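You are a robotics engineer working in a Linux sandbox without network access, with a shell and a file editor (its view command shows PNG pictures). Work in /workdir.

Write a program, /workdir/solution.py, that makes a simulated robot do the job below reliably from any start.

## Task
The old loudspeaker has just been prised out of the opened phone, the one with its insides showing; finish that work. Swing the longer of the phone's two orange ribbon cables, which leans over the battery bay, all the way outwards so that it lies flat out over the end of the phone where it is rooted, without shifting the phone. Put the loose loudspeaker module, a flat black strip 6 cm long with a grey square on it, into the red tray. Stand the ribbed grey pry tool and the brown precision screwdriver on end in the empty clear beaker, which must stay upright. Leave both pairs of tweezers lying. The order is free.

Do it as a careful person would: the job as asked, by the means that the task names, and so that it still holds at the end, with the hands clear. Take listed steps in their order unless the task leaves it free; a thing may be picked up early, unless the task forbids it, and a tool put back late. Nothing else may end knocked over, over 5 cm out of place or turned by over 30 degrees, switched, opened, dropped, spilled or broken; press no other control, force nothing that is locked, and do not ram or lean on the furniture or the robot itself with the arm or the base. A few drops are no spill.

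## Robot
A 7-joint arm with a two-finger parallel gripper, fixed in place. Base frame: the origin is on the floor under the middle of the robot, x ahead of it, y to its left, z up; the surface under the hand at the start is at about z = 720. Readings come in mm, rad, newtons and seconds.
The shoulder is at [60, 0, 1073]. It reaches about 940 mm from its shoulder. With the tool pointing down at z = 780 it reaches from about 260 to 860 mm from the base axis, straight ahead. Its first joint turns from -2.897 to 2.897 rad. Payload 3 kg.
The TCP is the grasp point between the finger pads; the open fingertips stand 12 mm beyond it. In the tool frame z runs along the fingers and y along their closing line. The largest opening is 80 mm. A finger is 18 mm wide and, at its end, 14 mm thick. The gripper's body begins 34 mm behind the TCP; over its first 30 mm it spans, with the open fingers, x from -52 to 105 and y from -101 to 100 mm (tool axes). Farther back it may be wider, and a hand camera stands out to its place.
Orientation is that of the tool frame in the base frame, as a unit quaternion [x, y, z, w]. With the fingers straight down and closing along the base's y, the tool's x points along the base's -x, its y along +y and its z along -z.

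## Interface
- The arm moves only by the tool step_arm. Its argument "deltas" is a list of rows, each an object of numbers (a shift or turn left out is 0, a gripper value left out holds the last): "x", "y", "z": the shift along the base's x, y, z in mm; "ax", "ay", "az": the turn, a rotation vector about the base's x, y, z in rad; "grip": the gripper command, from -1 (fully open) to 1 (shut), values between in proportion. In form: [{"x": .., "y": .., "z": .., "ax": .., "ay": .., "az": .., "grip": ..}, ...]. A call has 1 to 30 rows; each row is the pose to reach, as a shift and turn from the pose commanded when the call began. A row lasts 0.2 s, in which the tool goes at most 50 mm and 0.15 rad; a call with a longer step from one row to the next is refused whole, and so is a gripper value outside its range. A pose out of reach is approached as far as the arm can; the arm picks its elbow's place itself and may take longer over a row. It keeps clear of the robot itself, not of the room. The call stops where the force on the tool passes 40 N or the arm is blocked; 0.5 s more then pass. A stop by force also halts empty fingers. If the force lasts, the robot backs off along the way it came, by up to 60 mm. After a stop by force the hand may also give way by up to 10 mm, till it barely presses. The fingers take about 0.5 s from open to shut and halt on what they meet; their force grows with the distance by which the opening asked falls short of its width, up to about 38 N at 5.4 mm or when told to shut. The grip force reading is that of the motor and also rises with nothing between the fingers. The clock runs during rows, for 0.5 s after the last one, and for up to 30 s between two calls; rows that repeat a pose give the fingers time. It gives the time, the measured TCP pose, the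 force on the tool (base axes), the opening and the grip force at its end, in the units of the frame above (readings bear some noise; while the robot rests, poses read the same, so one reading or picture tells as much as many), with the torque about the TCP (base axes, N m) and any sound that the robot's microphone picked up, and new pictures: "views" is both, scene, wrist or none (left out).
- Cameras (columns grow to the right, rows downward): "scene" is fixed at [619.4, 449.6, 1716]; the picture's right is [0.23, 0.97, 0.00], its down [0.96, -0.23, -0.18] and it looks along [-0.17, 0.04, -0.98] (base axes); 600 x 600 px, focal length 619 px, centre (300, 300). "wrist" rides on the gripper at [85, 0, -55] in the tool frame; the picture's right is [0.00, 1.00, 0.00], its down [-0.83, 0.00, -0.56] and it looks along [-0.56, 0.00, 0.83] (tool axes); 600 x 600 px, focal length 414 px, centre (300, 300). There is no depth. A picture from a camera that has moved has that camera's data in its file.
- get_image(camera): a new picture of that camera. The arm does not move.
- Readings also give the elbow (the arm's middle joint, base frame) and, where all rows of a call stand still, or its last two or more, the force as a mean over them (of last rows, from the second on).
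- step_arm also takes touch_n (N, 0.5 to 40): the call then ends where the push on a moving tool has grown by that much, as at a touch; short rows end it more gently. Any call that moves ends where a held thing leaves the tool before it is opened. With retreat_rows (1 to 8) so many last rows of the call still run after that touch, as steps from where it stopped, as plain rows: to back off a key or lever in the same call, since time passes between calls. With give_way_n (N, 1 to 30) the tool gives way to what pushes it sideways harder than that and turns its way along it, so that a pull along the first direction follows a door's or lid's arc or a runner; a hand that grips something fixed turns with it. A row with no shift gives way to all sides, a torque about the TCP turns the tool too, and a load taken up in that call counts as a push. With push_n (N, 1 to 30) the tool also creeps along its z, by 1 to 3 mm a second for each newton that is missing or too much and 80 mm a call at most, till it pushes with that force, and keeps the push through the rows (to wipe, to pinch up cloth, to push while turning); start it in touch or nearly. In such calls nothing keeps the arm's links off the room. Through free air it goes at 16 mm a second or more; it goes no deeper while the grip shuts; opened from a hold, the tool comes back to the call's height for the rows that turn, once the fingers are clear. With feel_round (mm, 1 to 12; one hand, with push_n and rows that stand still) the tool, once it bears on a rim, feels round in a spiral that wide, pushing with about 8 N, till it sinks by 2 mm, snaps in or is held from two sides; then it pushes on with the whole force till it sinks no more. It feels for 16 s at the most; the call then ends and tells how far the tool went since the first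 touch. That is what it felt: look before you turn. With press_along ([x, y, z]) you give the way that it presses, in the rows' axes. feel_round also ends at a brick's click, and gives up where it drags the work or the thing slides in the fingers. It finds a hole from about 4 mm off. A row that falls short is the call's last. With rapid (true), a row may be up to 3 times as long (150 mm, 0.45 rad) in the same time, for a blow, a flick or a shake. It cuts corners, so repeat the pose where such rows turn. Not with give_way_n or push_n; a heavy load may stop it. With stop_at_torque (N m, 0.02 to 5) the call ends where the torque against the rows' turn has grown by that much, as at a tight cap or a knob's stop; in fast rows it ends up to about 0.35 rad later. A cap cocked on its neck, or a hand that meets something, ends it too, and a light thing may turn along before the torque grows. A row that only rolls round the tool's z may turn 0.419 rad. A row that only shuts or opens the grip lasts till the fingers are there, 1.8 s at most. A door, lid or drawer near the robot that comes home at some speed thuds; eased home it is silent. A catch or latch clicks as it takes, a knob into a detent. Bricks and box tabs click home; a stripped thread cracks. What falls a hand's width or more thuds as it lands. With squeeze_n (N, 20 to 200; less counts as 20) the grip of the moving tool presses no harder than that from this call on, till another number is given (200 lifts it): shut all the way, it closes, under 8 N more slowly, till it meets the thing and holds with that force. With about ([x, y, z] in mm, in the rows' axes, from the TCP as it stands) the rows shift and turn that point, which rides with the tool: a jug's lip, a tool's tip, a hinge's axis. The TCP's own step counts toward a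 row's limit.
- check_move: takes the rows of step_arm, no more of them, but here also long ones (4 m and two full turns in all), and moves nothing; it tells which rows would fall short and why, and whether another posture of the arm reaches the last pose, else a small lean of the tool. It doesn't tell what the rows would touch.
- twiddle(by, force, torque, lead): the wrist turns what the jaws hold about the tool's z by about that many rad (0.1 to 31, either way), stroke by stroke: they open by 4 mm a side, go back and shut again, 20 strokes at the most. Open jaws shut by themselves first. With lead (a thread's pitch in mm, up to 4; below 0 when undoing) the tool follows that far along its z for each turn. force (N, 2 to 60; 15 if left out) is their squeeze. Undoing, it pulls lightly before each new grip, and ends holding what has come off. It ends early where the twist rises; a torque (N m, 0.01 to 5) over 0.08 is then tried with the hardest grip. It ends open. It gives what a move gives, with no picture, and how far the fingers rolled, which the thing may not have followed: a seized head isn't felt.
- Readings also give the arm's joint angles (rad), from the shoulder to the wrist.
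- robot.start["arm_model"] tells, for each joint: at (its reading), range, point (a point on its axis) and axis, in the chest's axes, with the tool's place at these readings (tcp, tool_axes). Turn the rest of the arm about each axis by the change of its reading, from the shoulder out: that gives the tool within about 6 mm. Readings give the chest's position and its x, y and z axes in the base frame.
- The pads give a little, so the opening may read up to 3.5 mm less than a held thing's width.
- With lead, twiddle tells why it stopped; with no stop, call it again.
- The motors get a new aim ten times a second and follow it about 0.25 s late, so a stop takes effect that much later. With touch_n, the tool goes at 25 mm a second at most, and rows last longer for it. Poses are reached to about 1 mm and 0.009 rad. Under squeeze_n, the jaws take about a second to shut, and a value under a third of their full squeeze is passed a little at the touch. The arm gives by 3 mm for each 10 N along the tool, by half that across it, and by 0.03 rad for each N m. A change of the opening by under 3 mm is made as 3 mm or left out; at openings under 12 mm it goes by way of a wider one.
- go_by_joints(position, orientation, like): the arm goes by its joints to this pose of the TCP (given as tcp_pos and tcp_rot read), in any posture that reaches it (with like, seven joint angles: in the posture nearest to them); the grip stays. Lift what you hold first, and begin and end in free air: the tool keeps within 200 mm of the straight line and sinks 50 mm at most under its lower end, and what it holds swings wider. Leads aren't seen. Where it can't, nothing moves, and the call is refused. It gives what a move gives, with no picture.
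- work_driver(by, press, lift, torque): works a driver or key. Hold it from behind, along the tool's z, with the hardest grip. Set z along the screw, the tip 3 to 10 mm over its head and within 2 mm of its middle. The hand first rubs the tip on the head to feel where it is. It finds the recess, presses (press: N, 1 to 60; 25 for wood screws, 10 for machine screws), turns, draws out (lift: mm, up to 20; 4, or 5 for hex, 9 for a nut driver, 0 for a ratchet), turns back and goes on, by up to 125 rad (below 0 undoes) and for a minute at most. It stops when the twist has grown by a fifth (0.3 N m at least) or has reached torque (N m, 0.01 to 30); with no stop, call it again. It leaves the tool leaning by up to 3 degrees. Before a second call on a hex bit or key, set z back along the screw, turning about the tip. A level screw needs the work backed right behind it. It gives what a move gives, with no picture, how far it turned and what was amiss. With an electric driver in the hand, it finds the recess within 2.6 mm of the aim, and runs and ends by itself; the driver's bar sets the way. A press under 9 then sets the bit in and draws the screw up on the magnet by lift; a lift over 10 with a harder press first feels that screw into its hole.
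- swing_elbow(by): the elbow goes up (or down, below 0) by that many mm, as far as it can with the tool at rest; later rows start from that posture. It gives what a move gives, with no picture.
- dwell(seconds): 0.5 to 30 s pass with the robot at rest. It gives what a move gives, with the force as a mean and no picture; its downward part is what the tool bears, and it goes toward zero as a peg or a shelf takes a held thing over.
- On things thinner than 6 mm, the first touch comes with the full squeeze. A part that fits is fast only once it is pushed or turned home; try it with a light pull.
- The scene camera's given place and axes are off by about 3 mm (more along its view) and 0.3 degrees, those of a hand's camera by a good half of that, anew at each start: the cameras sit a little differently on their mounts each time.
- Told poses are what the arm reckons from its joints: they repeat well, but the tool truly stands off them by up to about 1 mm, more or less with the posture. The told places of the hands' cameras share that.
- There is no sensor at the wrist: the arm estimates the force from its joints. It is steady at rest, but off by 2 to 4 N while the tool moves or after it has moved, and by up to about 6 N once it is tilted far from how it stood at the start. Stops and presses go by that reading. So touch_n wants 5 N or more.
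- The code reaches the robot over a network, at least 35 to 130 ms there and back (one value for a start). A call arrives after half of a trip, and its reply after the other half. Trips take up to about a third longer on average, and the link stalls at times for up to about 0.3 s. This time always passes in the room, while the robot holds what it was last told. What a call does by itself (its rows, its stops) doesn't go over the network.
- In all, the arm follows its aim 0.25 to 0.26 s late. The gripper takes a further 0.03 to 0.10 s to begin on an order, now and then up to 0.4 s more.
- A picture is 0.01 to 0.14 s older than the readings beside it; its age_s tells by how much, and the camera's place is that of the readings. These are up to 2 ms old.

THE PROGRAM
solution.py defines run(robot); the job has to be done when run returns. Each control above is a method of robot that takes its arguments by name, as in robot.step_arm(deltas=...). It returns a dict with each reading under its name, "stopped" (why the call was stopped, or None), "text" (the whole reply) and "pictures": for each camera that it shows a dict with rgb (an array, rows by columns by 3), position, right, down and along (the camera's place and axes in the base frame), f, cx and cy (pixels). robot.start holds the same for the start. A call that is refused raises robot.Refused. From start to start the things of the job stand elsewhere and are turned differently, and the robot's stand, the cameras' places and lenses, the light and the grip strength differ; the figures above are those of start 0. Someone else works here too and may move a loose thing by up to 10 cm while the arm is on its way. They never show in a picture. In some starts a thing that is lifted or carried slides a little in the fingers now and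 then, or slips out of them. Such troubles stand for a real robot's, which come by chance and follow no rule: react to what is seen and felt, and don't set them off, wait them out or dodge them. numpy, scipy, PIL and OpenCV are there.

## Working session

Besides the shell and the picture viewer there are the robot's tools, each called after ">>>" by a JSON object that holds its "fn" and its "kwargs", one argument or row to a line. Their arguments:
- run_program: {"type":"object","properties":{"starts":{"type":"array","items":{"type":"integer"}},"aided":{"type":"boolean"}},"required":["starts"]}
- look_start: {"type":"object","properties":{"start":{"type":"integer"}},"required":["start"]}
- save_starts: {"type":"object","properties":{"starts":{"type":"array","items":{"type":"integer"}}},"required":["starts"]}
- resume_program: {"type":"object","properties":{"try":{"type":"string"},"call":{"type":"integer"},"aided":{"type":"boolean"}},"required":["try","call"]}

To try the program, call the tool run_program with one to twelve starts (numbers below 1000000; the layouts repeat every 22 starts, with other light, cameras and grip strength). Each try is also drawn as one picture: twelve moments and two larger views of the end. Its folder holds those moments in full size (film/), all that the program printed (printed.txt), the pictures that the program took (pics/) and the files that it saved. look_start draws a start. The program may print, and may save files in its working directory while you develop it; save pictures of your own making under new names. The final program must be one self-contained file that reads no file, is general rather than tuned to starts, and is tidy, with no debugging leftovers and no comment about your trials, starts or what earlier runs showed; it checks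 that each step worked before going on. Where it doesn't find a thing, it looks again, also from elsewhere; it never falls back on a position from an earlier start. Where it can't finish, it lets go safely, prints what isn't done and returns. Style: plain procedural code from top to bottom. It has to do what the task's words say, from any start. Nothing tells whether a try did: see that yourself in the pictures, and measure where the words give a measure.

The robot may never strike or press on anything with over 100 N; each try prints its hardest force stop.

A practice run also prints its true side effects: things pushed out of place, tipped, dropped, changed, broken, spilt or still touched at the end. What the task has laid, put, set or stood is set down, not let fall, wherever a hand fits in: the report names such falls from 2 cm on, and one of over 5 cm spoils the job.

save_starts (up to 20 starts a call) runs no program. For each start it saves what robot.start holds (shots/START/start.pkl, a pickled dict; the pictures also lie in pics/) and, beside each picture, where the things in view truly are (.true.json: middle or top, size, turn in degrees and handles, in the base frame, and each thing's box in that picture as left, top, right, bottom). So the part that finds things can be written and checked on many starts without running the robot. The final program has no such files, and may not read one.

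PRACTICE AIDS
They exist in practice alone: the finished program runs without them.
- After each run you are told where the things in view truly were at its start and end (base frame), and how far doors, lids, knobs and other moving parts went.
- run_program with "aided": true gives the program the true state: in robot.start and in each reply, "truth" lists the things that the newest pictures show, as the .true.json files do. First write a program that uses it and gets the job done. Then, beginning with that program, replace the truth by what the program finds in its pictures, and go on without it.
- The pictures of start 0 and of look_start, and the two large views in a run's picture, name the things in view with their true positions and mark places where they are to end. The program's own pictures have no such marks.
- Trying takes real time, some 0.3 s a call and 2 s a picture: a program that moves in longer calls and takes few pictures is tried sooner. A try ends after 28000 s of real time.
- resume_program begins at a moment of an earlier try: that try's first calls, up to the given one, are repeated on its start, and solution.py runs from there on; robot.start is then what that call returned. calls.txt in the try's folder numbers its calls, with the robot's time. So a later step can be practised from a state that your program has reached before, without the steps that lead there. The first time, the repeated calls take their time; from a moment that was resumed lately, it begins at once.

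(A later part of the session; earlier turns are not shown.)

```bash
cd /workdir; cat dev/e_plan.py dev/f_steps.py
```

```text
# ---------------------------------------------------------------- choosing poses

def gaps(job, points):
    """How far points are from the beaker, the tray, bulky things, those if very tall, and flat things."""
    height = points[..., 2] - TABLE
    radius = np.linalg.norm((points - job.beaker.place)[..., :2], axis=-1)
    wall = np.interp(height, (0, BEAKER_HEIGHT), (BEAKER_FOOT, BEAKER_RADIUS)) - 2
    bulky = distance_on(job.bulky, points)
    sideways = (np.maximum(radius - BEAKER_RADIUS, wall - radius), np.abs(outside(TRAY, job.tray, points) + 4) - 4,
                bulky, bulky, distance_on(job.flat, points))
    tops = (BEAKER_HEIGHT, TRAY_HEIGHT, BULKY_HEIGHT, 160, 9)
    return np.stack([np.where((side > 0) & (height > top), np.hypot(side, height - top), np.maximum(side, height - top))
                     for side, top in zip(sideways, tops)], -1)


def crowding(least_gaps):
    """The cost of coming that near to each kind of thing."""
    return (np.maximum(0, [10, 8, 7, 0, 2] - least_gaps) ** 2 * [0.15, 0.12, 0.08, 0.0002, 0.15]).sum(-1)


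def cheapest(job, options, load_margin=0.0):
    """Of options with poses, an opening and a cost, the best that the arm reaches with hand, load and forearm clear.

    Places that were tried before cost more, so that a step that failed is done differently the next time.
    """
    repeats = (np.linalg.norm(np.array([option.poses[0][0] for option in options])[:, None] - job.tried, axis=2) < 7).sum(1)
    for option, count in zip(options, repeats):
        option.cost += 2.0 * count
    options = sorted(options, key=lambda option: option.cost)
    best, best_cost = None, 15.0 + 2.0 * repeats.max()
    for first in range(0, len(options), 150):
        batch = [option for option in options[first:first + 150] if option.cost < best_cost]
        if not batch:
            break
        places, frames = (np.array([[pose[k] for pose in option.poses] for option in batch]) for k in (0, 1))
        to_base = np.swapaxes(frames, 2, 3)
        hands = np.array([hand_shape(option.opening) for option in batch])
        least = gaps(job, places[:, :, None] + hands[:, None] @ to_base).min((1, 2))
        if len(job.load):
            least = np.minimum(least, gaps(job, places[:, :1, None] + job.load @ to_base[:, :1]).min((1, 2)) - load_margin)
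        over_table = (places[:, :, None] + HAND_BODY @ to_base)[..., 2].min((1, 2)) - TABLE
        costs = [option.cost for option in batch] + crowding(least) + 0.3 * np.maximum(0, 8 - over_table) ** 2
        hopeful = np.flatnonzero(costs < best_cost)
        if not len(hopeful):
            continue
        joints, reached = postures(job, places[hopeful].reshape(-1, 3), frames[hopeful].reshape(-1, 3, 3))
        elbow, wrist, flange = np.moveaxis(forward(job, joints)[2][:, (3, 5, 6)], 1, 0)
        arm = np.stack([flange] + [wrist + (elbow - wrist) * share for share in (0, 0.15, 0.3, 0.5)], 1)
        arm = (arm[:, :, None] + 65 * np.vstack([np.eye(3), -np.eye(3)])).reshape(len(hopeful), -1, 3)
        leaps = np.abs(np.diff(joints.reshape(len(hopeful), -1, 7), axis=1)).max((1, 2), initial=0)
        costs = (costs[hopeful] + crowding(gaps(job, arm).min(1) - [10, 10, 10, 10, 20])
                 + 99 * (~reached.reshape(len(hopeful), -1).all(1) | (leaps > 3.0)))
        if costs.min() < best_cost:
            best, best_cost = batch[hopeful[costs.argmin()]], costs.min()
            best.total, best.least = best_cost, least[hopeful[costs.argmin()]]
    check(best, "there is no room for the hand")
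    job.tried = np.vstack([job.tried, best.poses[0][0]])
    return best


def choose_ceiling(job, place, frame):
    """The least height at which the held thing can be carried to a pose."""
    points = np.vstack([hand_shape(job.opening), job.load])
    for ceiling in (TABLE + 35, TABLE + 70):
        way = route(job, place, frame, ceiling)[0]
        least = gaps(job, np.array([pose[0] + points @ pose[1].T for pose in way])).min(1)
        if (least.min(0) > (40, 25, 25, min(0, least[0, 3] - 15), 15)).all():
            return ceiling
    return CEILING


def carried(pose, thing, to):
    """The pose after moving along with a thing from one place and heading to another."""
    spin = turn(UP * (to.heading - thing.heading))
    return to.place + spin @ (pose[0] - thing.place), spin @ pose[1]


def grasp_pose(spot, frame, opening, height):
    """The pose with the fingertips on the table in which the pads meet a thing of that height at the spot."""
    lowest = (hand_shape(opening)[:2 * len(FINGER)] @ frame[2]).min()
    pad = PAD @ frame.T
    miss = np.abs(pad[:, 2] - lowest - height)
    contact = pad[miss < miss.min() + 0.7].mean(0)
    return spot - [contact[0], contact[1], lowest], frame


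def speaker_grasps(thing):
    """Ways to take the loudspeaker by its edges; only a nearly upright hand fits into the tray."""
    options = []
    for quarter, skew, lean in product(range(4), (0, -0.12, 0.12, -0.25, 0.25), np.arange(-0.87, 0.6, 0.087)):
        if quarter % 2 and skew:
            continue
        width, holds = (59.0, (0,)) if quarter % 2 else (SPEAKER.width, SPEAKER.holds)
        opening = width + 14 + 25 * abs(skew)
        frame = hand_axes(thing.heading + quarter * np.pi / 2 + skew, lean)
        place = grasp_pose(thing.place, frame, opening, SPEAKER.middle)[0]
        options += [SimpleNamespace(poses=[(place + hold * level(thing.heading), frame)], opening=opening, width=width,
                                    cost=0.03 * abs(hold) + 2 * abs(lean) + 4 * abs(skew) + quarter % 2,
                                    final=abs(lean) < 0.36) for hold in holds]
    return options


def tool_grasps(shape, thing, draw=0.0):
    """Ways to take a tool, then drawing it back; only a slanting hold near its top can stand it in the beaker."""
    along = level(thing.heading)
    options = []
    for side, lean, roll in product((0, np.pi), np.arange(-0.87, 0.6, 0.087), np.arange(-5, 6) * 0.047):
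        opening = shape.width + max(7.5, 13 - 50 * abs(roll))
        bite = shape.middle - (opening / 2 + 14) * abs(roll)
        if bite < 1.2:
            continue
        frame = hand_axes(thing.heading + side, lean, roll)
        place = grasp_pose(thing.place, frame, opening, shape.middle)[0]
        forwards = np.arcsin(frame[:, 2] @ along)
        for hold in shape.holds:
            final = hold <= shape.top and forwards > 0.5 and bite > 4
            cost = 0.4 * (shape.middle - bite) + (3 * abs(forwards - 0.76) + 0.05 * (hold - shape.holds[0]) if final
                                     else abs(lean) + 0.01 * abs(hold + 15))
            poses = [(place + hold * along, frame)]
            if draw:
                poses.append((place + (hold - draw) * along + (1 + 15 * abs(roll)) * UP,
                              hand_axes(thing.heading + side, lean, 1.6 * roll)))
            options.append(SimpleNamespace(poses=poses, opening=opening, width=shape.width, cost=cost, final=final))
    return options


def grasps(job, shape, thing):
    """Ways to take a thing; the pry tool is drawn out from under whatever lies on its blade."""
    if shape is SPEAKER:
        return speaker_grasps(thing)
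    blade = thing.place + np.outer((55, 65, 75), level(thing.heading))
    return tool_grasps(shape, thing, 24.0 if shape is PRY and distance_on(job.flat, blade).min() < 14 else 0.0)


def choose_drag(job, shape, thing):
    """Poses in which the shut fingers bear on the thing and draw it to where there is more room.

    A round tool is drawn lengthwise, and an edge of the fingertips has to cross it.
    """
    footprint = thing.place + block(*np.reshape(outline(shape), (2, 2)), (0, 0), 4) @ turn(UP * thing.heading).T
    shifts = []
    for angle in np.arange(0, 2 * np.pi, np.pi if shape in TOOLS else np.pi / 6):
        steps = np.outer(np.arange(15, 106, 15), level(thing.heading + angle))
        clear = np.cumprod((gaps(job, footprint + steps[:, None]).min(1) > (0, 0, -10, -99, -8)).all(1))
        shifts += [step for step in steps[clear > 0][1::2]]
    options = []
    for shift in shifts:
        end = thing.place + shift
        cost = (0.06 * max(0, 120 - gaps(job, end)[:3].min()) + 0.02 * max(0, np.linalg.norm((end - job.shoulder)[:2]) - 700)
                + 0.3 * max(0, 10 - gaps(job, footprint + shift)[:, 4].min()))
        for skew, lean in product(np.arange(0, 2 * np.pi, np.pi / 12), (0, -0.25, 0.25, -0.5, 0.5, -0.75)):
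            if shape is SPEAKER or not lean or abs(np.cos(skew)) > 0.45:
                frame = hand_axes(thing.heading + skew, lean)
                place = grasp_pose(thing.place + 2 * shape.middle * UP, frame, 0.0, 0.0)[0]
                options += [SimpleNamespace(poses=[(place + hold * level(thing.heading) + share * shift, frame)
                                                   for share in (0, 0.5, 1)], opening=0.0, place=end,
                                            cost=0.3 * cost + abs(lean) + 0.01 * abs(hold)) for hold in shape.presses]
    check(options, f"the {shape.name} is hemmed in")
    return cheapest(job, options)


def choose_free_spot(job, shape, thing, grasp):
    """A pose that lays the held thing on bare wood, where a final grasp has room."""
    spots = grid(thing.place, 330, 15.0).reshape(-1, 3)
    spots = spots[(distance_on(job.flat, spots) > 12) & (gaps(job, spots)[:, 0] > 40) & (outside(TRAY, job.tray, spots) > 40)]
    u0, u1, v0, v1 = outline(shape)
    footprint = block((u0, u1), (v0, v1), (0, 0), 5)
    regrasp = min(grasps(job, shape, thing), key=lambda option: (not option.final, option.cost)).poses[0]
    options = []
    for twist in np.arange(-np.pi, np.pi, np.pi / 12):
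        room = distance_on(job.flat, spots[:, None] + footprint @ turn(UP * (thing.heading + twist)).T).min(1)
        costs = 0.012 * np.maximum(0, 26 - room) ** 2 + 0.004 * np.linalg.norm(spots - thing.place, axis=1) + 0.3 * abs(twist)
        for k in np.flatnonzero(room > 4):
            to = SimpleNamespace(place=spots[k], heading=thing.heading + twist)
            options.append(SimpleNamespace(poses=[carried(grasp.poses[0], thing, to), carried(regrasp, thing, to)],
                                           opening=grasp.width + 14, cost=costs[k], place=to.place))
    check(options, "there is no free spot on the table")
    return cheapest(job, options)


def choose_spot_in_tray(job, thing, grasp):
    """A pose that lays the held loudspeaker on the tray's floor."""
    options = []
    for along, across, twist in product((0, -25, 25, -55, 55), (0, -25, 25, -50, 50), np.arange(0, 2 * np.pi, np.pi / 12)):
        spot = job.tray.place + turn(UP * job.tray.heading) @ [along, across, TRAY_FLOOR]
        place, frame = carried(grasp.poses[0], thing, SimpleNamespace(place=spot, heading=job.tray.heading + twist))
        aside = np.linalg.norm(turn_between(job.frame, frame))
        for tilt in (0, 0.15, 0.3):
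            tilted = turn(np.cross(level(bearing(spot - job.shoulder)), UP) * tilt) @ frame
            lowest = (np.vstack([job.load, hand_shape(grasp.width)]) @ tilted[2]).min()
            options.append(SimpleNamespace(poses=[(np.array([*place[:2], spot[2] - lowest]), tilted)], place=spot,
                                           opening=grasp.width + 12,
                                           cost=0.006 * np.hypot(along, across) + 0.1 * aside + 10 * tilt))
    return cheapest(job, options, load_margin=10.0)


def choose_spot_in_beaker(job, foot, down):
    """A pose that holds the tool on end in the beaker, leaning a little away from the hand.

    The tool's lower end and its direction are given in the tool frame.
    """
    taken = job.beaker.place + np.vstack([np.zeros((0, 3)), *job.stood.values()])
    across = UP - down[2] * down
    across /= np.linalg.norm(across)
    own = np.column_stack([down, across, np.cross(down, across)])
    options = []
    for heading, tilt in product(np.arange(0, 2 * np.pi, np.pi / 12), (0.08, 0.16, 0.24)):
        ahead = level(heading)
        left = np.cross(UP, ahead)
        frame = turn(left * tilt) @ np.column_stack([-UP, ahead, -left]) @ own.T
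        aside = np.linalg.norm(turn_between(job.frame, frame))
        for back, side, drop in product((4, 11, 18), (0, -15, 15) if len(taken) else (0,), (0, 4, 8, 11, 14, 17, 24)):
            spot = job.beaker.place - back * ahead + side * left + (BEAKER_FLOOR + drop) * UP
            shaft = spot + np.outer((0, 40, 80, 120), ahead * tilt)
            near = np.linalg.norm((taken[:, None] - shaft)[..., :2], axis=2).min(initial=99)
            cost = 0.4 * drop + 0.02 * back + 0.1 * aside + 0.03 * max(0, 17 - near) ** 2
            poses = [(at - frame @ foot, frame) for at in (spot, np.array([*spot[:2], CEILING + 20]))]
            options.append(SimpleNamespace(poses=poses, cost=cost, drop=drop, opening=20.0))
    return cheapest(job, options, load_margin=5.0)


def cable_point(phone, angle, radius):
    """A point of the straight cable when it stands at that angle from lying flat outwards."""
    own = np.stack([np.cos(angle), 0.15 + 0.12 * np.cos(angle), np.sin(angle)], -1) * np.expand_dims(radius, -1)
    return phone.place + (HINGE + own) @ turn(UP * phone.heading).T


def sweep_pose(phone, degrees, radius, lean, roll, spin, last_spin):
    """The pose of the shut fingers at a point of the sweep. They start out slanting and end upright."""
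    share = np.clip((150 - degrees) / 75, 0, 1)
    frame = (hand_axes(phone.heading + np.pi, -lean * (1 - share), roll * (1 - share))
             @ turn(UP * (spin + (last_spin - spin) * share)))
    return cable_point(phone, np.radians(degrees), radius) - 12 * frame[:, 2], frame


def choose_sweep(job, phone):
    """Poses that slip the fingertips under the cable's free end, swing it over and smooth it down."""
    arc = [(165, 102), (162, 89)] + [(a, np.interp(a, (0, 30, 90, 160), (46, 55, 72, 76))) for a in range(160, 0, -6)]
    arc.append((1, 46))
    options = []
    for lean, roll, spin, extra in product((0.7, 0.58, 0.46, 0.34), (0, -0.2, 0.2, -0.4, 0.4), (0, -0.4, 0.4, -0.8, 0.8),
                                           (0, -0.5, 0.5, -1.0, 1.0)):
        hand = lean, roll, spin, spin + extra
        options.append(SimpleNamespace(poses=[sweep_pose(phone, *arc[k], *hand) for k in (0, 2, 5, 9, 14, 22, -1)],
                                       cost=10 * (0.7 - lean) + 4 * abs(roll) + 2.5 * abs(spin) + 0.5 * abs(extra),
                                       opening=0.0, hand=hand))
    hand = cheapest(job, options).hand
    return [sweep_pose(phone, *station, *hand) for station in arc]


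# ---------------------------------------------------------------- the steps

def confirm(job, shape, thing):
    """The thing as the hand camera sees it from close by, which must be where it was."""
    job.view = take(job, "wrist")
    seen = refine(job.view, shape, thing)
    if shape in TOOLS:
        seen = trace(job.view, shape, seen)
    check(seen.score > 0.6 * shape.least and np.linalg.norm(seen.place - thing.place) < 7
          and abs(seen.heading - thing.heading) < 0.08, f"the {shape.name} is not where it was")
    return seen


def swing_cable(job, shape):
    job.phone = locate(job, shape, job.phone.place)
    job.flat = chart_flat(job, shape, job.phone)
    poses = choose_sweep(job, job.phone)
    travel(job, poses[0][0] + 60 * UP, poses[0][1], opening=0.0)
    confirm(job, shape, job.phone)
    check(move(job, *poses[0], pace=8.0), "the fingers did not get to the cable")
    way = path(poses, 8.0)
    check(follow(job, way[:-4]), "the fingers were stopped on their way round")
    follow(job, path(way[-5:], 1.5), touch_n=6)
    move(job, job.place + 40 * UP, pace=10.0)


def cable_angle(job, shape):
    """The angle in degrees by which the long cable stands up from lying flat outwards.

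    It is judged from the side, and from other sides if glare hides its colour.
    """
    angles, radii = np.meshgrid(np.arange(-14, 171, 1.0), np.arange(30, 86, 2.0), indexing="ij")
    for aside in (-1.57, 1.57, -2.2, 0.95):
        if look(job, cable_point(job.phone, 0.0, 30.0), 230, facing=job.phone.heading + aside):
            phone = search(job.view, shape, job.phone.place, 130)[0]
            layers = sample(job.view, cable_point(phone, np.radians(angles), radii))
            orange = ((layers[..., 1] > 0.2) & (layers[..., 2] < 0.05)).mean(1)
            if phone.score > 0.4 * shape.least and orange.max() > 0.6:
                job.phone = phone
                return angles[orange > orange.max() - 0.1, 0].mean()
    raise RuntimeError("the cable does not show stretched out")


def check_cable(job, shape):
    check(cable_angle(job, shape) < 7, "the cable does not lie flat")


def pick_up(job, shape, thing, grasp):
    """Takes the thing and lifts it a little; returns it and the grasp as they were just before."""
    travel(job, grasp.poses[0][0] + 60 * UP, grasp.poses[0][1], grasp.opening)
    seen = confirm(job, shape, thing)
    grasp.poses = [carried(pose, thing, seen) for pose in grasp.poses]
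    place, frame = grasp.poses[0]
    move(job, place + 60 * UP, frame)
    check(lower(job, place, 4.0) < min(2.5 + 4 * job.attempt, 13), "the fingers met something above the table")
    move(job, job.place + 0.5 * UP)
    grip(job, 0.0)
    check(abs(job.opening - grasp.width + 1.0) < 4.5, f"the fingers did not close on the {shape.name}")
    if shape in TOOLS:                            # it may have been slid along between the open fingers
        view = take(job, "wrist")
        doubt(job, soundness(view, shape, trace(view, shape, seen)) > 0.3, seen.place, f"the {shape.name} has shifted")
    u0, u1, v0, v1 = outline(shape)
    body = block((u0, u1), (v0, v1), (0, 2 * shape.middle), 8) @ turn(UP * seen.heading).T
    job.load, job.width = (seen.place + body - job.place) @ job.frame, job.opening
    grasp.poses[0] = job.place, job.frame
    for place, frame in grasp.poses[1:]:
        check(move(job, place, frame, pace=4.0), f"the {shape.name} is caught")
    job.origin = job.place, job.frame
    move(job, job.place + 25 * UP, pace=6.0)
    return seen


def let_go(job, opening):
    """Opens the fingers and lifts the hand straight off."""
    job.load, job.width = np.zeros((0, 3)), 0.0
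    grip(job, opening)
    move(job, job.place + 30 * UP, pace=6.0)


def lay_down(job, place, frame, **heights):
    travel(job, place + 30 * UP, frame, **heights)
    check(lower(job, place, 8.0) < 8, "something is in the way where it was to be laid")
    move(job, job.place + 1.2 * UP)
    let_go(job, job.width + 13)


def fetch(job, shape):
    """Gets the thing into a final grasp, by way of a free spot on the table if it lies awkwardly."""
    for detour in (3.0, 7.0, 9.0):
        thing = locate(job, shape, job.hints.pop(shape.name, None))
        job.flat = chart_flat(job, shape, thing)
        options = grasps(job, shape, thing)
        for option in options:
            option.cost += 0 if option.final else detour
        grasp = cheapest(job, options)
        thing = pick_up(job, shape, thing, grasp)
        if grasp.final:
            return thing, grasp
        spot = choose_free_spot(job, shape, thing, grasp)
        lay_down(job, *spot.poses[0], ceiling=choose_ceiling(job, *spot.poses[0]))
        job.hints[shape.name] = spot.place
    raise RuntimeError(f"no good hold on the {shape.name}")


def stow_speaker(job, shape):
    job.tray = locate(job, TRAY, job.tray.place)
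    job.set_down = False
    thing, grasp = fetch(job, shape)
    job.flat = NOTHING
    lay_down(job, *choose_spot_in_tray(job, thing, grasp).poses[0], clear=TABLE + TRAY_HEIGHT + 10)
    job.set_down = True


def check_speaker(job, shape):
    check(job.set_down, f"the {shape.name} has not been set down")
    job.tray = locate(job, TRAY, job.tray.place)
    seen = search(job.view, shape, job.tray.place, 110)[0]
    check(seen.score > shape.least and outside(TRAY, job.tray, seen.place) < -10, f"the {shape.name} is not in the tray")


def stand_tool(job, shape):
    thing, grasp = fetch(job, shape)
    place, frame = grasp.poses[0]
    down = level(thing.heading) @ frame
    foot = (thing.place + shape.middle * UP - place) @ frame + outline(shape)[1] * down
    job.flat = NOTHING
    spot = choose_spot_in_beaker(job, foot, down)
    place, frame = spot.poses[0]
    travel(job, place + 45 * UP, frame)
    doubt(job, walls_show(take(job, "wrist"), job.beaker) > 0.3, job.beaker.place, "the beaker does not show around the tool")
    check(lower(job, place, 0.0 if spot.drop else 6.0) < 12, f"the {shape.name} does not go down into the beaker")
    let_go(job, spot.opening)


def check_tool(job, shape):
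    """Looks into the beaker, from above and if need be from three sides."""
    job.stood.pop(shape.name, None)
    job.beaker = locate(job, BEAKER, job.beaker.place)
    for facing in (None, np.pi, np.pi / 2, 0.0):
        if facing is None or look(job, job.beaker.place + 50 * UP, 220, facing=facing):
            seen = standing(job.view, shape, job.beaker)
            if seen.score > (0.45 if facing is None else 0.55):
                job.stood[shape.name] = seen.axis - job.beaker.place
                return
    raise RuntimeError(f"the {shape.name} does not stand in the beaker")


def put_back(job):
    lay_down(job, *job.origin)


def free_hand(job):
    """Sets down what is still held right where the hand is, and opens the fingers."""
    if job.width:
        job.width = 0.0
        lower(job, np.array([*job.place[:2], TABLE + 12]), 0.0)
    let_go(job, min(max(job.opening + 6, 22.0), 80.0))


def succeeds(job, action, *arguments):
    """Runs an action, and tells its trouble if there is any."""
    try:
        action(job, *arguments)
    except (RuntimeError, job.robot.Refused) as trouble:
        print(f"{action.__name__}: {trouble}")
        return False
    return True


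def accomplish(job, shape, step, verify):
    """Tries a step until its result is seen to hold."""
    for job.attempt in range(6):
        if succeeds(job, survey) and not succeeds(job, step, shape):
            if job.opening < job.width - 4:
                job.width = 0.0
            if not (job.width and succeeds(job, put_back)):
                succeeds(job, free_hand)
        if job.phone and succeeds(job, verify, shape):
            return True
    return False


def run(robot):
    model = {key: np.array(value, float) for key, value in robot.start["arm_model"].items()}
    chest = np.array(robot.start["chest position"], float)
    camera = robot.start["pictures"]["scene"]
    eye, sight = np.array(camera["position"], float), np.array(camera["along"], float)
    job = SimpleNamespace(robot=robot, model=model, chest=chest, shoulder=chest + model["point"][1],
                          middle=eye + sight * (TABLE - eye[2]) / sight[2], scene_shift=np.zeros(3),
                          camera_error=np.zeros(3), beaker=None, phone=None, load=np.zeros((0, 3)), width=0.0,
                          hints={}, stood={}, tried=np.zeros((0, 3)), doubted=[], set_down=False)
    note(job, robot.start)
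    job.camera_error = camera_error(job, robot.start["pictures"]["wrist"])
    steps = (("lay the ribbon cable out flat", PHONE, swing_cable, check_cable),
             ("put the loudspeaker into the tray", SPEAKER, stow_speaker, check_speaker),
             ("stand the screwdriver in the beaker", DRIVER, stand_tool, check_tool),
             ("stand the pry tool in the beaker", PRY, stand_tool, check_tool))
    for _, shape, step, verify in steps:
        accomplish(job, shape, step, verify)
    undone = [title for title, shape, step, verify in steps
              if not (job.phone and succeeds(job, verify, shape) or accomplish(job, shape, step, verify))]
    move(job, raised(job, job.place, job.frame))
    print("Not done: " + "; ".join(undone) if undone else "All done.")
```

```bash
cd /workdir; cat dev/y_debug.py; cat runs/017_start40/log.txt | cut -c1-220 | head -120; ls runs/017_start40
```

```text
# ---- development logging (never part of the final program)
import pickle as _pk, time as _tm, traceback as _tb
np.set_printoptions(precision=1, suppress=True, linewidth=200)
_log = open("log.txt", "w"); _J = [None]; _views = []
_NAMES = {"opened phone": "wide orange flat cable", "loudspeaker": "old loudspeaker module", "screwdriver": "precision screwdriver",
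          "pry tool": "ribbed pry tool", "beaker": "clear water beaker", "red tray": "red job tray"}
def _say(*a):
    print("%5.0f" % (_J[0].reply["clock"] if _J[0] else 0), *a, file=_log, flush=True)
def _wrap(name, after):
    f = globals()[name]
    def g(*a, **k):
        try:
            r = f(*a, **k)
        except RuntimeError as e:
            _say("  !", name, e); raise
        try: after(r, *a, **k)
        except Exception: _say(_tb.format_exc())
        return r
    globals()[name] = g
_note = note
def note(job, reply):
    _J[0] = job; _note(job, reply)
    if reply.get("stopped") and "as much as was asked" not in reply["stopped"]: _say("  STOP", reply["stopped"][:150], job.place, job.opening, reply["ft_force"])
_last = {}
def take(job, camera):
    r = job.robot.get_image(camera=camera); pic = r["pictures"][camera]
    job.truth = {t["name"]: t for t in r.get("truth") or []}
    for n in _NAMES.values():
        if n in job.truth:
            t = job.truth[n]; now = (t["centre"], t.get("yaw"), t.get("tilt"), t.get("now"))
            if n in _last and (np.abs(np.subtract(now[0], _last[n][0])).max() > 2.5): _say("    truth", n, now, t.get("foot_top_z"))
            if n not in _last or np.abs(np.subtract(now[0], _last[n][0])).max() > 2.5: _last[n] = now
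    view = read_picture(job, pic, camera)
    view.number = len(_views)
    _views.append(dict(camera=camera, pic=pic, truth=r.get("truth"), place=job.place, frame=job.frame, opening=job.opening, load=job.load, camera_error=job.camera_error, clock=job.reply["clock"]))
    return view
def _err(job, shape, thing):
    t = job.truth.get(_NAMES[shape.name])
    if not t or shape is PHONE: return ""
    c = np.array(t["centre"]) - (5 * level(np.radians(t["yaw"] + 180)) if shape is DRIVER else 0)
    return "err %s" % own_coordinates(thing, c)[:2]
def _search(r, view, shape, centre, half, count=1):
    _say("  search", shape.name, "v%d" % view.number, "scene" if half > 400 else "wrist", " ".join("%.2f" % t.score for t in r), r[0].place[:2], "%.0f" % np.degrees(r[0].heading), _err(_J[0], shape, r[0]))
_wrap("search", _search)
_wrap("confirm", lambda r, job, shape, thing: _say("  confirm", shape.name, "v%d %.2f" % (job.view.number, r.score), own_coordinates(thing, r.place)[:2], "%.3f" % (r.heading - thing.heading), _err(job, shape, r)))
_wrap("cheapest", lambda r, job, *a, **k: _say("  plan %.1f" % r.total, np.minimum(r.least, 99), "z", np.round(r.poses[0][1][:, 2] * 100).astype(int), "roll %.2f" % r.poses[0][1][2, 1], r.poses[0][0],
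      {k: np.round(np.array(v, float), 2).tolist() for k, v in vars(r).items() if k in ("final", "drop", "hand", "opening")}))
_wrap("lower", lambda r, job, place, beyond: _say("  lower %.1f" % r, "touch" if job.reply["stopped"] else "free", job.reply["ft_force"]))
_wrap("grip", lambda r, job, opening: _say("  grip", opening, "->", job.opening, job.reply["grasp_force"]))
_wrap("cable_angle", lambda r, job, shape: _say("  cable %.1f" % r, "v%d" % (len(_views) - 1), job.truth.get("wide orange flat cable", {}).get("now")))
_wrap("standing", lambda r, view, shape, beaker: _say("  standing", shape.name, "v%d %.2f" % (view.number, r.score), (r.axis[-1] - beaker.place)[:2], (r.axis[0] - beaker.place)[:2]))
_wrap("doubt", lambda r, job, ok, place, trouble: ok or _say("  doubt yields", trouble))
_sound = soundness
def soundness(view, shape, thing):
    r = _sound(view, shape, thing)
    if _J[0].opening < 14 and _J[0].place[2] < TABLE + 35: _say("  sound", shape.name, "v%d %.2f" % (view.number, r), _err(_J[0], shape, thing))
    return r
_wrap("walls_show", lambda r, view, beaker: _say("  walls v%d %.2f" % (view.number, r)))
def _ceil(r, job, place, frame):
    pts = np.vstack([hand_shape(job.opening), job.load]); out = []
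    for c in (35, 70):
        least = gaps(job, np.array([p[0] + pts @ p[1].T for p in route(job, place, frame, TABLE + c)[0]])).min(1)
        out += [least.min(0).round(), "(%.0f)" % least[0, 3]]
    _say("  ceiling %d" % (r - TABLE), *out)
_wrap("choose_ceiling", _ceil)
for _n in ("survey", "swing_cable", "stow_speaker", "stand_tool", "put_back", "free_hand", "check_cable", "check_speaker", "check_tool"):
    _wrap(_n, lambda r, *a, _n=_n: _say(_n, "done", "cpu %.0f" % _tm.process_time()))
    globals()[_n].__name__ = _n
_run = run
def run(robot):
    g = robot.go_by_joints
    def gj(**k):
        _say("  go_by_joints", _J[0].joints, np.array(k["like"]), _J[0].place, np.array(k["position"])); return g(**k)
    try: robot.go_by_joints = gj
    except Exception: pass
    try: _run(robot)
    finally:
        for v in _views:
            v["pic"] = dict(v["pic"]); v["pic"]["png"] = cv2.imencode(".png", v["pic"].pop("rgb"))[1]
        _pk.dump(_views, open("views.pkl", "wb"))
    4   search red tray v0 scene 0.99 [774.8 327.4] 184 err [4.  2.2]
    4   search beaker v0 scene 0.91 [697.7 591.3] 0 err [-2.7 -3.3]
   14   search beaker v1 wrist 0.89 [693.8 586.3] 0 err [1.2 1.7]
   14   search opened phone v0 scene 0.78 [496.  479.1] 269 
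   14 survey done cpu 9
   21   search opened phone v2 wrist 0.76 [494.1 482.3] 268 
   21   plan 1.6 [40.8 11.9 50.8 -2.5  8.5] z [ 28 -65 -70] roll -0.39 [522.5 538.6 761.9] {'opening': 0.0, 'hand': [0.7, -0.4, 0.0, 0.0]}
   33   confirm opened phone v3 0.76 [-0.9  0.9] -0.012 
   49 swing_cable done cpu 13
   55     truth wide orange flat cable ([526.0, 416.0, 727.0], None, None, 0.4) None
   55   search opened phone v4 wrist 0.79 [494.5 481.3] 269 
   55   cable -2.5 v4 0.4
   55 check_cable done cpu 14
   63   search red tray v5 scene 0.99 [771.1 322.4] 184 err [-0.1 -2.6]
   63   search beaker v5 scene 0.91 [693.9 586. ] 0 err [1.1 2. ]
   63   search opened phone v5 scene 0.84 [495.8 479.4] 269 
   63 survey done cpu 21
   73   search red tray v6 wrist 0.99 [769.2 324.2] 184 err [-1.8 -0.7]
   73   search loudspeaker v5 scene 0.90 0.36 0.36 0.35 0.29 [636.5 496.8] 0 err [0.5 3.2]
   79   search loudspeaker v7 wrist 0.94 [634.7 499.2] 0 err [2.3 0.8]
   79   plan 0.7 [11.   9.3 57.5 57.5  7.5] z [   0    0 -100] roll 0.00 [610.7 499.2 732. ] {'opening': 35.0, 'final': 1.0}
   91   confirm loudspeaker v8 0.65 [1.7 0.6] 0.004 err [0.6 0.2]
   98   lower 0.6 touch [-0.3, 1.0, 1.7]
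  100   grip 0.0 -> 0.0 21.4
  100   ! stow_speaker the fingers did not close on the loudspeaker
  101   grip 22.0 -> 22.0 0.0
  102 free_hand done cpu 25
  102   ! check_speaker the loudspeaker has not been set down
  108     truth old loudspeaker module ([670.0, 459.0, 722.0], -91.0, 0, None) [720.0, 723.0]
  108   search red tray v9 scene 0.99 [771.1 322.5] 184 err [-0.  -2.5]
  108   search beaker v9 scene 0.91 [694.  586.2] 0 err [1.  1.8]
  108   search opened phone v9 scene 0.84 [495.9 479.4] 268 
  108 survey done cpu 33
  120   search red tray v10 wrist 0.99 [769.6 324.2] 183 err [-1.5 -0.8]
  120   search loudspeaker v9 scene 0.94 0.38 0.37 0.35 0.29 [669.6 455.7] -1 err [0.4 3.3]
  126   search loudspeaker v11 wrist 0.96 [667.3 457.9] -1 err [2.7 1.2]
  126   plan 1.0 [22.7 13.2 99.  99.  17. ] z [   0    0 -100] roll -0.00 [667.3 457.9 732. ] {'opening': 73.0, 'final': 1.0}
  135   confirm loudspeaker v12 0.82 [0.8 1. ] -0.001 err [1.9 0.2]
  142   lower 0.5 touch [-0.3, -0.1, 1.6]
  144   grip 0.0 -> 58.0 28.4
  146   plan 0.0 [99.   8.6 63.9 62.9 99. ] z [   0    0 -100] roll -0.00 [769.3 324.3 735.5] {'opening': 71.0}
  153   STOP stopped in row 6: the held thing left the tool; the commanded pose is now the measured one [769.6 324.3 791.6] 1.4 [0.5, 0.8, 1.5]
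  153   ! stow_speaker it slipped out of the fingers
  154   grip 22.0 -> 22.0 0.1
  156 free_hand done cpu 39
  156   ! check_speaker the loudspeaker has not been set down
  161     truth old loudspeaker module ([770.0, 324.0, 726.0], -85.0, 0, None) [724.0, 727.0]
  161   search red tray v13 scene 0.98 [771.  322.4] 184 err [-0.1 -2.6]
  161   search beaker v13 scene 0.90 [694.  586.3] 0 err [1.  1.7]
  161   search opened phone v13 scene 0.84 [495.8 479.4] 268 
  161 survey done cpu 46
  173   search red tray v14 wrist 0.98 [768.7 323.8] 184 err [-2.4 -1.1]
  173   search loudspeaker v13 scene 0.84 0.37 0.37 0.35 0.30 [770.1 321.5] 6 err [0.2 2.4]
  177   search loudspeaker v15 wrist 0.96 [767.2 323.4] 5 err [2.8 0.4]
  177   plan 3.1 [99.   7.  61.3 60.5 42.7] z [   0    0 -100] roll -0.00 [767.2 323.4 735. ] {'opening': 73.0, 'final': 1.0}
  186   confirm loudspeaker v16 0.93 [0.9 1.3] 0.000 err [ 1.9 -0.9]
  192   lower 1.6 touch [0.6, 0.0, 1.4]
  194   grip 0.0 -> 58.0 28.0
  196   plan 0.2 [99.   8.6 85.7 85.  99. ] z [   0    1 -100] roll -0.00 [766.8 348.6 736.5] {'opening': 71.0}
  208   lower -0.2 touch [-0.6, 0.4, 1.4]
  210   grip 71.0 -> 70.9 0.0
  211 stow_speaker done cpu 52
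  214     truth old loudspeaker module ([767.0, 348.0, 726.0], -87.0, 0, None) [724.0, 727.0]
  214   search red tray v17 wrist 0.97 [768.3 324.7] 184 err [-1.7 -0.2]
  214   search loudspeaker v17 wrist 0.94 [764.3 349. ] 364 err [ 2.7 -1.2]
  214 check_speaker done cpu 52
  220   search red tray v18 scene 0.98 [769.9 322.2] 184 err [-0.3 -2.8]
  220   search beaker v18 scene 0.91 [693.9 585.8] 0 err [1.1 2.2]
  220   search opened phone v18 scene 0.84 [495.9 479.3] 268 
  220 survey done cpu 58
  220   search screwdriver v18 scene 0.61 0.34 0.30 0.28 0.26 [537.2 634.7] 147 err [-1.3 -8.4]
  234   search screwdriver v19 wrist 0.54 [539.5 640.1] 143 err [-2.2 -2.8]
  234   plan 5.4 [ 19.1  99.    6.8 -30.4   1.6] z [ 14  19 -97] roll -0.23 [557.2 623.6 737. ] {'opening': 17.5, 'final': 0.0}
  245   confirm screwdriver v20 0.60 [ 0.6 -0.8] 0.005 err [-2.8 -2. ]
  252   lower 0.5 touch [0.1, 1.3, 3.2]
  254   grip 0.0 -> 8.6 27.2
  254   sound screwdriver v21 0.42 err [-3.3 -1.6]
  256   plan 0.8 [99.  99.  99.  99.  13.7] z [ 23   3 -97] roll -0.23 [406.  586.6 737.5] {'opening': 24.0}
  256   ceiling 175 [ 18. 125.  40. -32.  26.] (-32) [ 34. 133.  44. -18.  61.] (-18)
  273   lower -0.9 touch [-1.7, 0.5, 1.0]
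  275   grip 21.6 -> 21.6 0.0
  280     truth precision screwdriver ([404.0, 613.0, 726.0], -82.0, 18, None) [718.0, 735.0]
  280   search screwdriver v22 wrist 0.54 [403.  608.6] 98 err [-0.8 -1.6]
  280   plan 0.6 [99.  99.  99.  99.   1.5] z [-13  69 -71] roll -0.05 [408.8 568.  736. ] {'opening': 20.65, 'final': 1.0}
  296   confirm screwdriver v23 0.56 [-0.5 -0.5] -0.026 err [-0.3 -1.1]
  303   lower 0.3 touch [0.1, 0.0, 1.6]
  305   grip 0.0 -> 8.6 27.3
  305   sound screwdriver v24 0.75 err [-0.5 -0.4]
  306   plan 6.3 [ 6.9 99.  71.3  2.5 99. ] z [ 37  37 -85] roll 0.00 [696.1 589.1 834.5] {'drop': 11.0, 'opening': 20.0}
  320     truth precision screwdriver ([695.0, 588.0, 832.0], 44.0, 78, None) [777.0, 887.0]
  320   walls v25 0.96
  325   lower 0.6 free [-1.4, -0.4, 1.9]
  326   grip 20.0 -> 19.8 0.1
  327 stand_tool done cpu 69
  335     truth precision screwdriver ([702.0, 593.0, 775.0], 38.0, 71, None) [722.0, 829.0]
  335   search beaker v26 wrist 0.84 [694.1 585.8] 0 err [0.9 2.2]
  335   standing screwdriver v26 0.79 [-9.7 -4.8] [22.9 16.5]
  335 check_tool done cpu 71
  343   search red tray v27 scene 0.98 [770.  322.1] 184 err [-0.2 -2.9]
  343   search beaker v27 scene 0.85 [694.2 586.4] 0 err [0.8 1.6]
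  343   search opened phone v27 scene 0.84 [495.9 479.3] 268 
  343 survey done cpu 77
  343   search pry tool v27 scene 0.65 0.23 0.19 0.14 [499.  681.7] 532 err [-1.5 -3.6]
  361   search pry tool v28 wrist 0.81 [498.7 683.3] 171 err [-2. -2.]
  361   plan 6.2 [ 71.6  99.    2.5 -10.    3. ] z [ 19  11 -98] roll 0.14 [523.6 677.9 736.4] {'opening': 16.5, 'final': 0.0}
  380   confirm pry tool v29 0.49 [-2.8 -1.8] 0.004 err [ 0.8 -0.2]
  387   lower 0.5 touch [0.1, 0.0, 1.2]
  389   grip 0.0 -> 7.9 27.5
  389   sound pry tool v30 0.56 err [1.  0.1]
  392   plan 1.2 [99.  99.  33.6 33.6 10.6] z [ 16 -16 -97] roll 0.14 [398.1 644.5 736.8] {'opening': 23.0}
  392   ceiling 175 [ 52. 162. -17. -22.  26.] (-15) [ 54. 170.  11. -18.  61.] (-12)
  417   lower -0.5 touch [-1.0, 0.4, 1.1]
  419   grip 20.9 -> 20.9 0.0
  425     truth ribbed pry tool ([397.0, 670.0, 724.0], 97.0, 0, None) [720.0, 729.0]
  425   search pry tool v31 wrist 0.79 [396.  667.8] 457 err [ 2.1 -1.3]
  425   plan 1.9 [99.  99.  99.  99.  -1.5] z [ -8  70 -71] roll -0.00 [402.7 612.1 734.9] {'opening': 22.0, 'final': 1.0}
  436   confirm pry tool v32 0.74 [ 0.6 -0.6] -0.001 err [ 1.5 -0.6]
  443   lower 0.3 touch [-0.1, 0.6, 2.4]
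  445   grip 0.0 -> 7.9 27.9
  445   sound pry tool v33 0.56 err [ 1.1 -0.7]
calls.txt
film
film.png
log.txt
pics
printed.txt
solution.py
views.pkl
```

```bash
cd /workdir; for r in 017_start51 017_start41 $(cd runs; ls -d 016*); do echo == $r; grep -n -E "STOP|truth old loud|stow_speaker|grip|lower" runs/$r/log.txt | head -24 | cut -c1-170; done; ls runs | tr '\n' ' '
```

```text
== 017_start51
23:   96   lower 0.5 touch [0.3, 0.8, 0.6]
24:   98   grip 0.0 -> 19.7 42.0
26:  108   STOP stopped in row 6: the held thing left the tool; the commanded pose is now the measured one [782.8 214.4 793.4] 0.0 [-0.9, -0.2, -0.5]
27:  108   ! stow_speaker it slipped out of the fingers
28:  109   grip 22.0 -> 22.0 0.0
31:  118     truth old loudspeaker module ([783.0, 213.0, 726.0], -178.0, 0, None) [724.0, 727.0]
41:  153   lower 1.3 touch [0.2, 1.0, 1.2]
42:  155   grip 0.0 -> 19.6 42.0
44:  168   lower -0.1 touch [-0.4, 0.2, 0.6]
45:  170   grip 32.6 -> 32.6 0.1
46:  171 stow_speaker done cpu 42
47:  175     truth old loudspeaker module ([782.0, 189.0, 726.0], -176.0, 0, None) [724.0, 727.0]
60:  218   lower 0.8 touch [-1.0, 1.4, 1.2]
61:  220   grip 0.0 -> 8.4 42.0
65:  238   lower -0.5 touch [0.2, 0.6, 0.1]
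66:  240   grip 21.4 -> 21.4 0.0
71:  268   lower 0.3 touch [0.0, 2.2, 0.4]
72:  270   grip 0.0 -> 8.8 41.7
77:  287   lower -0.1 free [-0.7, -1.6, 0.0]
78:  288   grip 20.0 -> 19.8 0.0
92:  334   lower 0.6 touch [0.0, -0.1, 1.1]
93:  336   grip 0.0 -> 7.7 42.1
98:  357   lower 1.3 touch [-0.3, -0.2, 1.5]
99:  358   grip 20.7 -> 20.6 0.1
== 017_start41
23:   98   lower -0.1 touch [-0.6, 0.1, 1.1]
24:  100   grip 0.0 -> 19.6 44.9
26:  106   STOP stopped in row 5: the held thing left the tool; the commanded pose is now the measured one [643.6 368.9 910.9] 0.0 [-0.4, -1.2, -0.4]
27:  106   ! stow_speaker it slipped out of the fingers
28:  107   grip 22.0 -> 22.0 0.0
31:  112     truth old loudspeaker module ([627.0, 371.0, 722.0], 169.0, 180, None) [720.0, 723.0]
41:  149   lower -0.0 touch [-1.6, 0.8, 0.5]
42:  151   grip 0.0 -> 19.6 45.4
44:  166   lower 1.0 touch [-2.3, 0.4, 0.6]
45:  168   grip 32.6 -> 33.2 0.0
46:  170 stow_speaker done cpu 40
47:  174     truth old loudspeaker module ([816.0, 248.0, 726.0], -147.0, 180, None) [724.0, 727.0]
59:  213   lower 0.1 touch [-1.0, 0.0, 0.1]
60:  215   grip 0.0 -> 8.4 45.1
64:  229   lower 0.4 touch [1.1, 0.3, -0.6]
65:  231   grip 21.4 -> 21.4 0.1
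70:  260   lower -0.2 touch [-2.6, 0.3, 1.4]
71:  262   grip 0.0 -> 8.6 45.1
76:  282   lower -0.5 free [0.7, -0.9, -0.4]
77:  283   grip 20.0 -> 19.6 0.1
91:  335   lower 0.2 touch [0.6, -0.1, 0.3]
92:  337   grip 0.0 -> 7.4 44.6
96:  358   lower 0.0 touch [-0.1, 0.0, 0.0]
97:  360   grip 20.4 -> 20.6 0.0
== 016_start9
11:  150   lower 1.3 touch [1.1, -1.1, 0.3]
12:  152   grip 0.0 -> 19.8 31.3
14:  169   lower 0.0 touch [0.5, 0.0, 0.5]
15:  172   grip 32.8 -> 32.9 0.1
16:  173 stow_speaker done cpu 12
17:  177     truth old loudspeaker module ([699.0, -324.0, 726.0], 123.0, 0, None) [724.0, 727.0]
003_start0 004_start2 005_start2 006_start15 006_start20 006_start21 006_start5 007_start0 008_start0 009_start0 009_start1 009_start2 010_start3 010_start4 010_start5 010_start6 010_start7 010_start8 011_start10 011_start11 011_start12 011_start13 011_start14 011_start15 011_start16 011_start17 011_start18 011_start9 012_start12 012_start19 012_start20 012_start21 012_start5 012_start9 013_start12 014_start12 015_start22 015_start23 015_start24 015_start25 015_start26 015_start28 016_start9 017_start40 017_start41 017_start42 017_start43 017_start44 017_start45 017_start46 017_start47 017_start48 017_start49 017_start50 017_start51 
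```

```bash
cd /workdir; cat runs/017_start40/printed.txt; sed -n 20,70p runs/017_start40/calls.txt | cut -c1-200; grep -l "slipped" runs/*/log.txt | xargs grep -H -B1 "! stow_speaker it slipped" | grep STOP | cut -c1-220
```

```text
stow_speaker: the fingers did not close on the loudspeaker
check_speaker: the loudspeaker has not been set down
stow_speaker: it slipped out of the fingers
check_speaker: the loudspeaker has not been set down
stand_tool: it slipped out of the fingers
check_tool: the pry tool does not stand in the beaker
All done.
20 63.1 s get_image
21 73.4 s step_arm
22 73.5 s get_image
23 78.8 s step_arm
24 78.8 s get_image
25 85.6 s step_arm
26 91.0 s step_arm
27 91.0 s get_image
28 91.9 s step_arm
29 94.7 s step_arm
30 97.5 s step_arm
31 98.3 s step_arm
32 99.5 s step_arm
33 100.7 s step_arm
34 102.2 s step_arm
35 103.8 s step_arm
36 107.7 s step_arm
37 107.8 s get_image
38 120.0 s step_arm
39 120.1 s get_image
40 125.8 s step_arm
41 125.8 s get_image
42 129.8 s step_arm
43 135.2 s step_arm
44 135.3 s get_image
45 136.2 s step_arm
46 139.0 s step_arm
47 141.8 s step_arm
48 142.6 s step_arm
49 144.2 s step_arm
50 145.8 s step_arm
51 148.2 s step_arm
52 150.6 s step_arm
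53 152.6 s step_arm
54 153.8 s step_arm
55 155.6 s step_arm
56 156.8 s step_arm
57 161.4 s step_arm
58 161.5 s get_image
59 173.3 s step_arm
60 173.3 s get_image
61 177.2 s step_arm
62 177.3 s get_image
63 180.6 s step_arm
64 185.8 s step_arm
65 185.8 s get_image
66 186.8 s step_arm
67 189.5 s step_arm
68 192.3 s step_arm
69 193.1 s step_arm
70 194.2 s step_arm
runs/011_start9/log.txt-  105   STOP stopped in row 14: the held thing left the tool; the commanded pose is now the measured one [ 697.1 -265.4  973.6] 0.0 [1.3, -0.6, -0.3]
runs/012_start12/log.txt-   93   STOP stopped in row 3: the held thing left the tool; the commanded pose is now the measured one [560.4 372.8 908.4] 0.0 [-1.8, 1.6, -1.0]
runs/012_start5/log.txt-  154   STOP stopped in row 5: the held thing left the tool; the commanded pose is now the measured one [322.2 367.3 877. ] 0.0 [-2.3, 0.2, 0.2]
runs/017_start40/log.txt-  153   STOP stopped in row 6: the held thing left the tool; the commanded pose is now the measured one [769.6 324.3 791.6] 1.4 [0.5, 0.8, 1.5]
runs/017_start41/log.txt-  106   STOP stopped in row 5: the held thing left the tool; the commanded pose is now the measured one [643.6 368.9 910.9] 0.0 [-0.4, -1.2, -0.4]
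runs/017_start51/log.txt-  108   STOP stopped in row 6: the held thing left the tool; the commanded pose is now the measured one [782.8 214.4 793.4] 0.0 [-0.9, -0.2, -0.5]
```

```bash
cd /workdir; cp solution.py tmp/solution_017.py; cat > solution.py <<'EOF'
import numpy as np
def show(r, tag):
    t = [x for x in r.get("truth") or [] if "loudspeaker" in x["name"] and "old" in x["name"]]
    print(tag, "%.1f" % r["clock"], r["tcp_pos"], r["opening"], r["grasp_force"], r["stopped"], [(x["centre"], x.get("yaw"), x.get("tilt"), x.get("foot_top_z")) for x in t])
def run(robot):
    show(robot.start, "start")
    show(robot.get_image(camera="wrist"), "img")
    for k in range(6):
        r = robot.step_arm(deltas=[{"z": -19.2}], views="wrist")
        show(r, k)
        if r["stopped"]: break
    for k in range(3):
        r = robot.step_arm(deltas=[{"z": -5}], views="wrist")
        show(r, k)
EOF
```

```text
(no output)
```

>>> {"fn": "resume_program", "kwargs": {
  "try": "017_start40",
  "call": 52,
  "aided": true
}}

```text
start 40: the program crashed; ended at 151 s after 1 calls; force stops 0; side effects: speaker is still touched; picture: runs/018_start40/film.png
truly, at the start (base frame, mm): wide orange flat cable middle [521.0, 450.0, 734.0], turned to 158.0 degrees (shut 0.0, open 180.0); old loudspeaker module middle [637.0, 500.0, 722.0], turned -90.0 degrees; red job tray middle [771.0, 325.0, 745.0], turned 93.0 degrees; ribbed pry tool middle [501.0, 685.0, 724.0], turned 171.0 degrees; clear water beaker middle [695.0, 588.0, 778.0], turned -165.0 degrees; precision screwdriver middle [539.0, 644.0, 726.0], turned -37.0 degrees
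truly, at the end (base frame, mm): old loudspeaker module middle [769.0, 324.0, 896.0], turned -87.0 degrees; red job tray middle [771.0, 325.0, 745.0], turned 93.0 degrees; ribbed pry tool middle [501.0, 685.0, 724.0], turned 171.0 degrees; clear water beaker middle [695.0, 588.0, 778.0], turned -165.0 degrees; precision screwdriver middle [539.0, 644.0, 726.0], turned -37.0 degrees; ports drawer middle [699.0, 117.0, 839.0], slid to 0.0 (shut 0.0, open 105.0); brackets drawer middle [699.0, 117.0, 788.0], slid to 0.0 (shut 0.0, open 105.0); old phone battery pull tab middle [587.0, 306.0, 722.0], turned to -9.0 degrees (shut -9.0, open 180.0); old phone battery lead middle [580.0, 385.0, 723.0], turned to -0.1 degrees (shut -10.0, open 170.0); teal phone middle [885.0, 490.0, 724.0], turned -94.0 degrees; scrap drawer middle [699.0, 117.0, 737.0], slid to 0.0 (shut 0.0, open 105.0); old phone battery middle [558.0, 334.0, 722.0], turned -136.0 degrees; wide cable plug middle [543.0, 356.0, 725.0], turned to 1.0 degrees (shut -25.0, open 1.0); front camera module middle [580.0, 456.0, 722.0], turned -57.0 degrees; wide cable middle middle [535.0, 386.0, 726.0], turned to -4.4 degrees (shut -25.0, open 1.0); cameras drawer middle [699.0, 30.0, 839.0], slid to 0.0 (shut 0.0, open 105.0)
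truly, parts that move: wide orange flat cable turns from 0 (shut) to 180 (open) degrees: 158 at the start, 0.4 to 158 on the way, 0.4 at the end; old phone battery pull tab turns from -9 (shut) to 180 (open) degrees: -9 at the start, -9 to -9 on the way, -9 at the end; short brown flat cable turns from 0 (shut) to 100 (open) degrees: -0 at the start, -0 to -0 on the way, -0 at the end; ports drawer slides from 0 (shut) to 105 (open) mm: 0 at the start, 0 to 0 on the way, 0 at the end; wide cable middle turns from -25 (shut) to 1 (open) degrees: -7.1 at the start, -25 to -4.4 on the way, -4.4 at the end; wide cable plug turns from -25 (shut) to 1 (open) degrees: -11 at the start, -25 to 1 on the way, 1 at the end; brackets drawer slides from 0 (shut) to 105 (open) mm: 0 at the start, 0 to 0 on the way, 0 at the end; cameras drawer slides from 0 (shut) to 105 (open) mm: 0 at the start, 0 to 0 on the way, 0 at the end
start 150.6 [769.4, 324.3, 907.2] 58.0 27.7 None [([769.0, 324.0, 896.0], -87.0, 1, [894.0, 899.0])]
Traceback (most recent call last):
  File "solution.py", line 7, in run
    show(robot.get_image(camera="wrist"), "img")
    ~~~~^^^^^^^^^^^^^^^^^^^^^^^^^^^^^^^^^^^^^^^^
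  File "solution.py", line 4, in show
    print(tag, "%.1f" % r["clock"], r["tcp_pos"], r["opening"], r["grasp_force"], r["stopped"], [(x["centre"], x.get("yaw"), x.get("tilt"), x.get("foot_top_z")) for x in t])
                        ~^^^^^^^^^
KeyError: 'clock'
```

```bash
cd /workdir; sed -i 's/^    show(robot.get_image.*$//' solution.py
```

```text
(no output)
```

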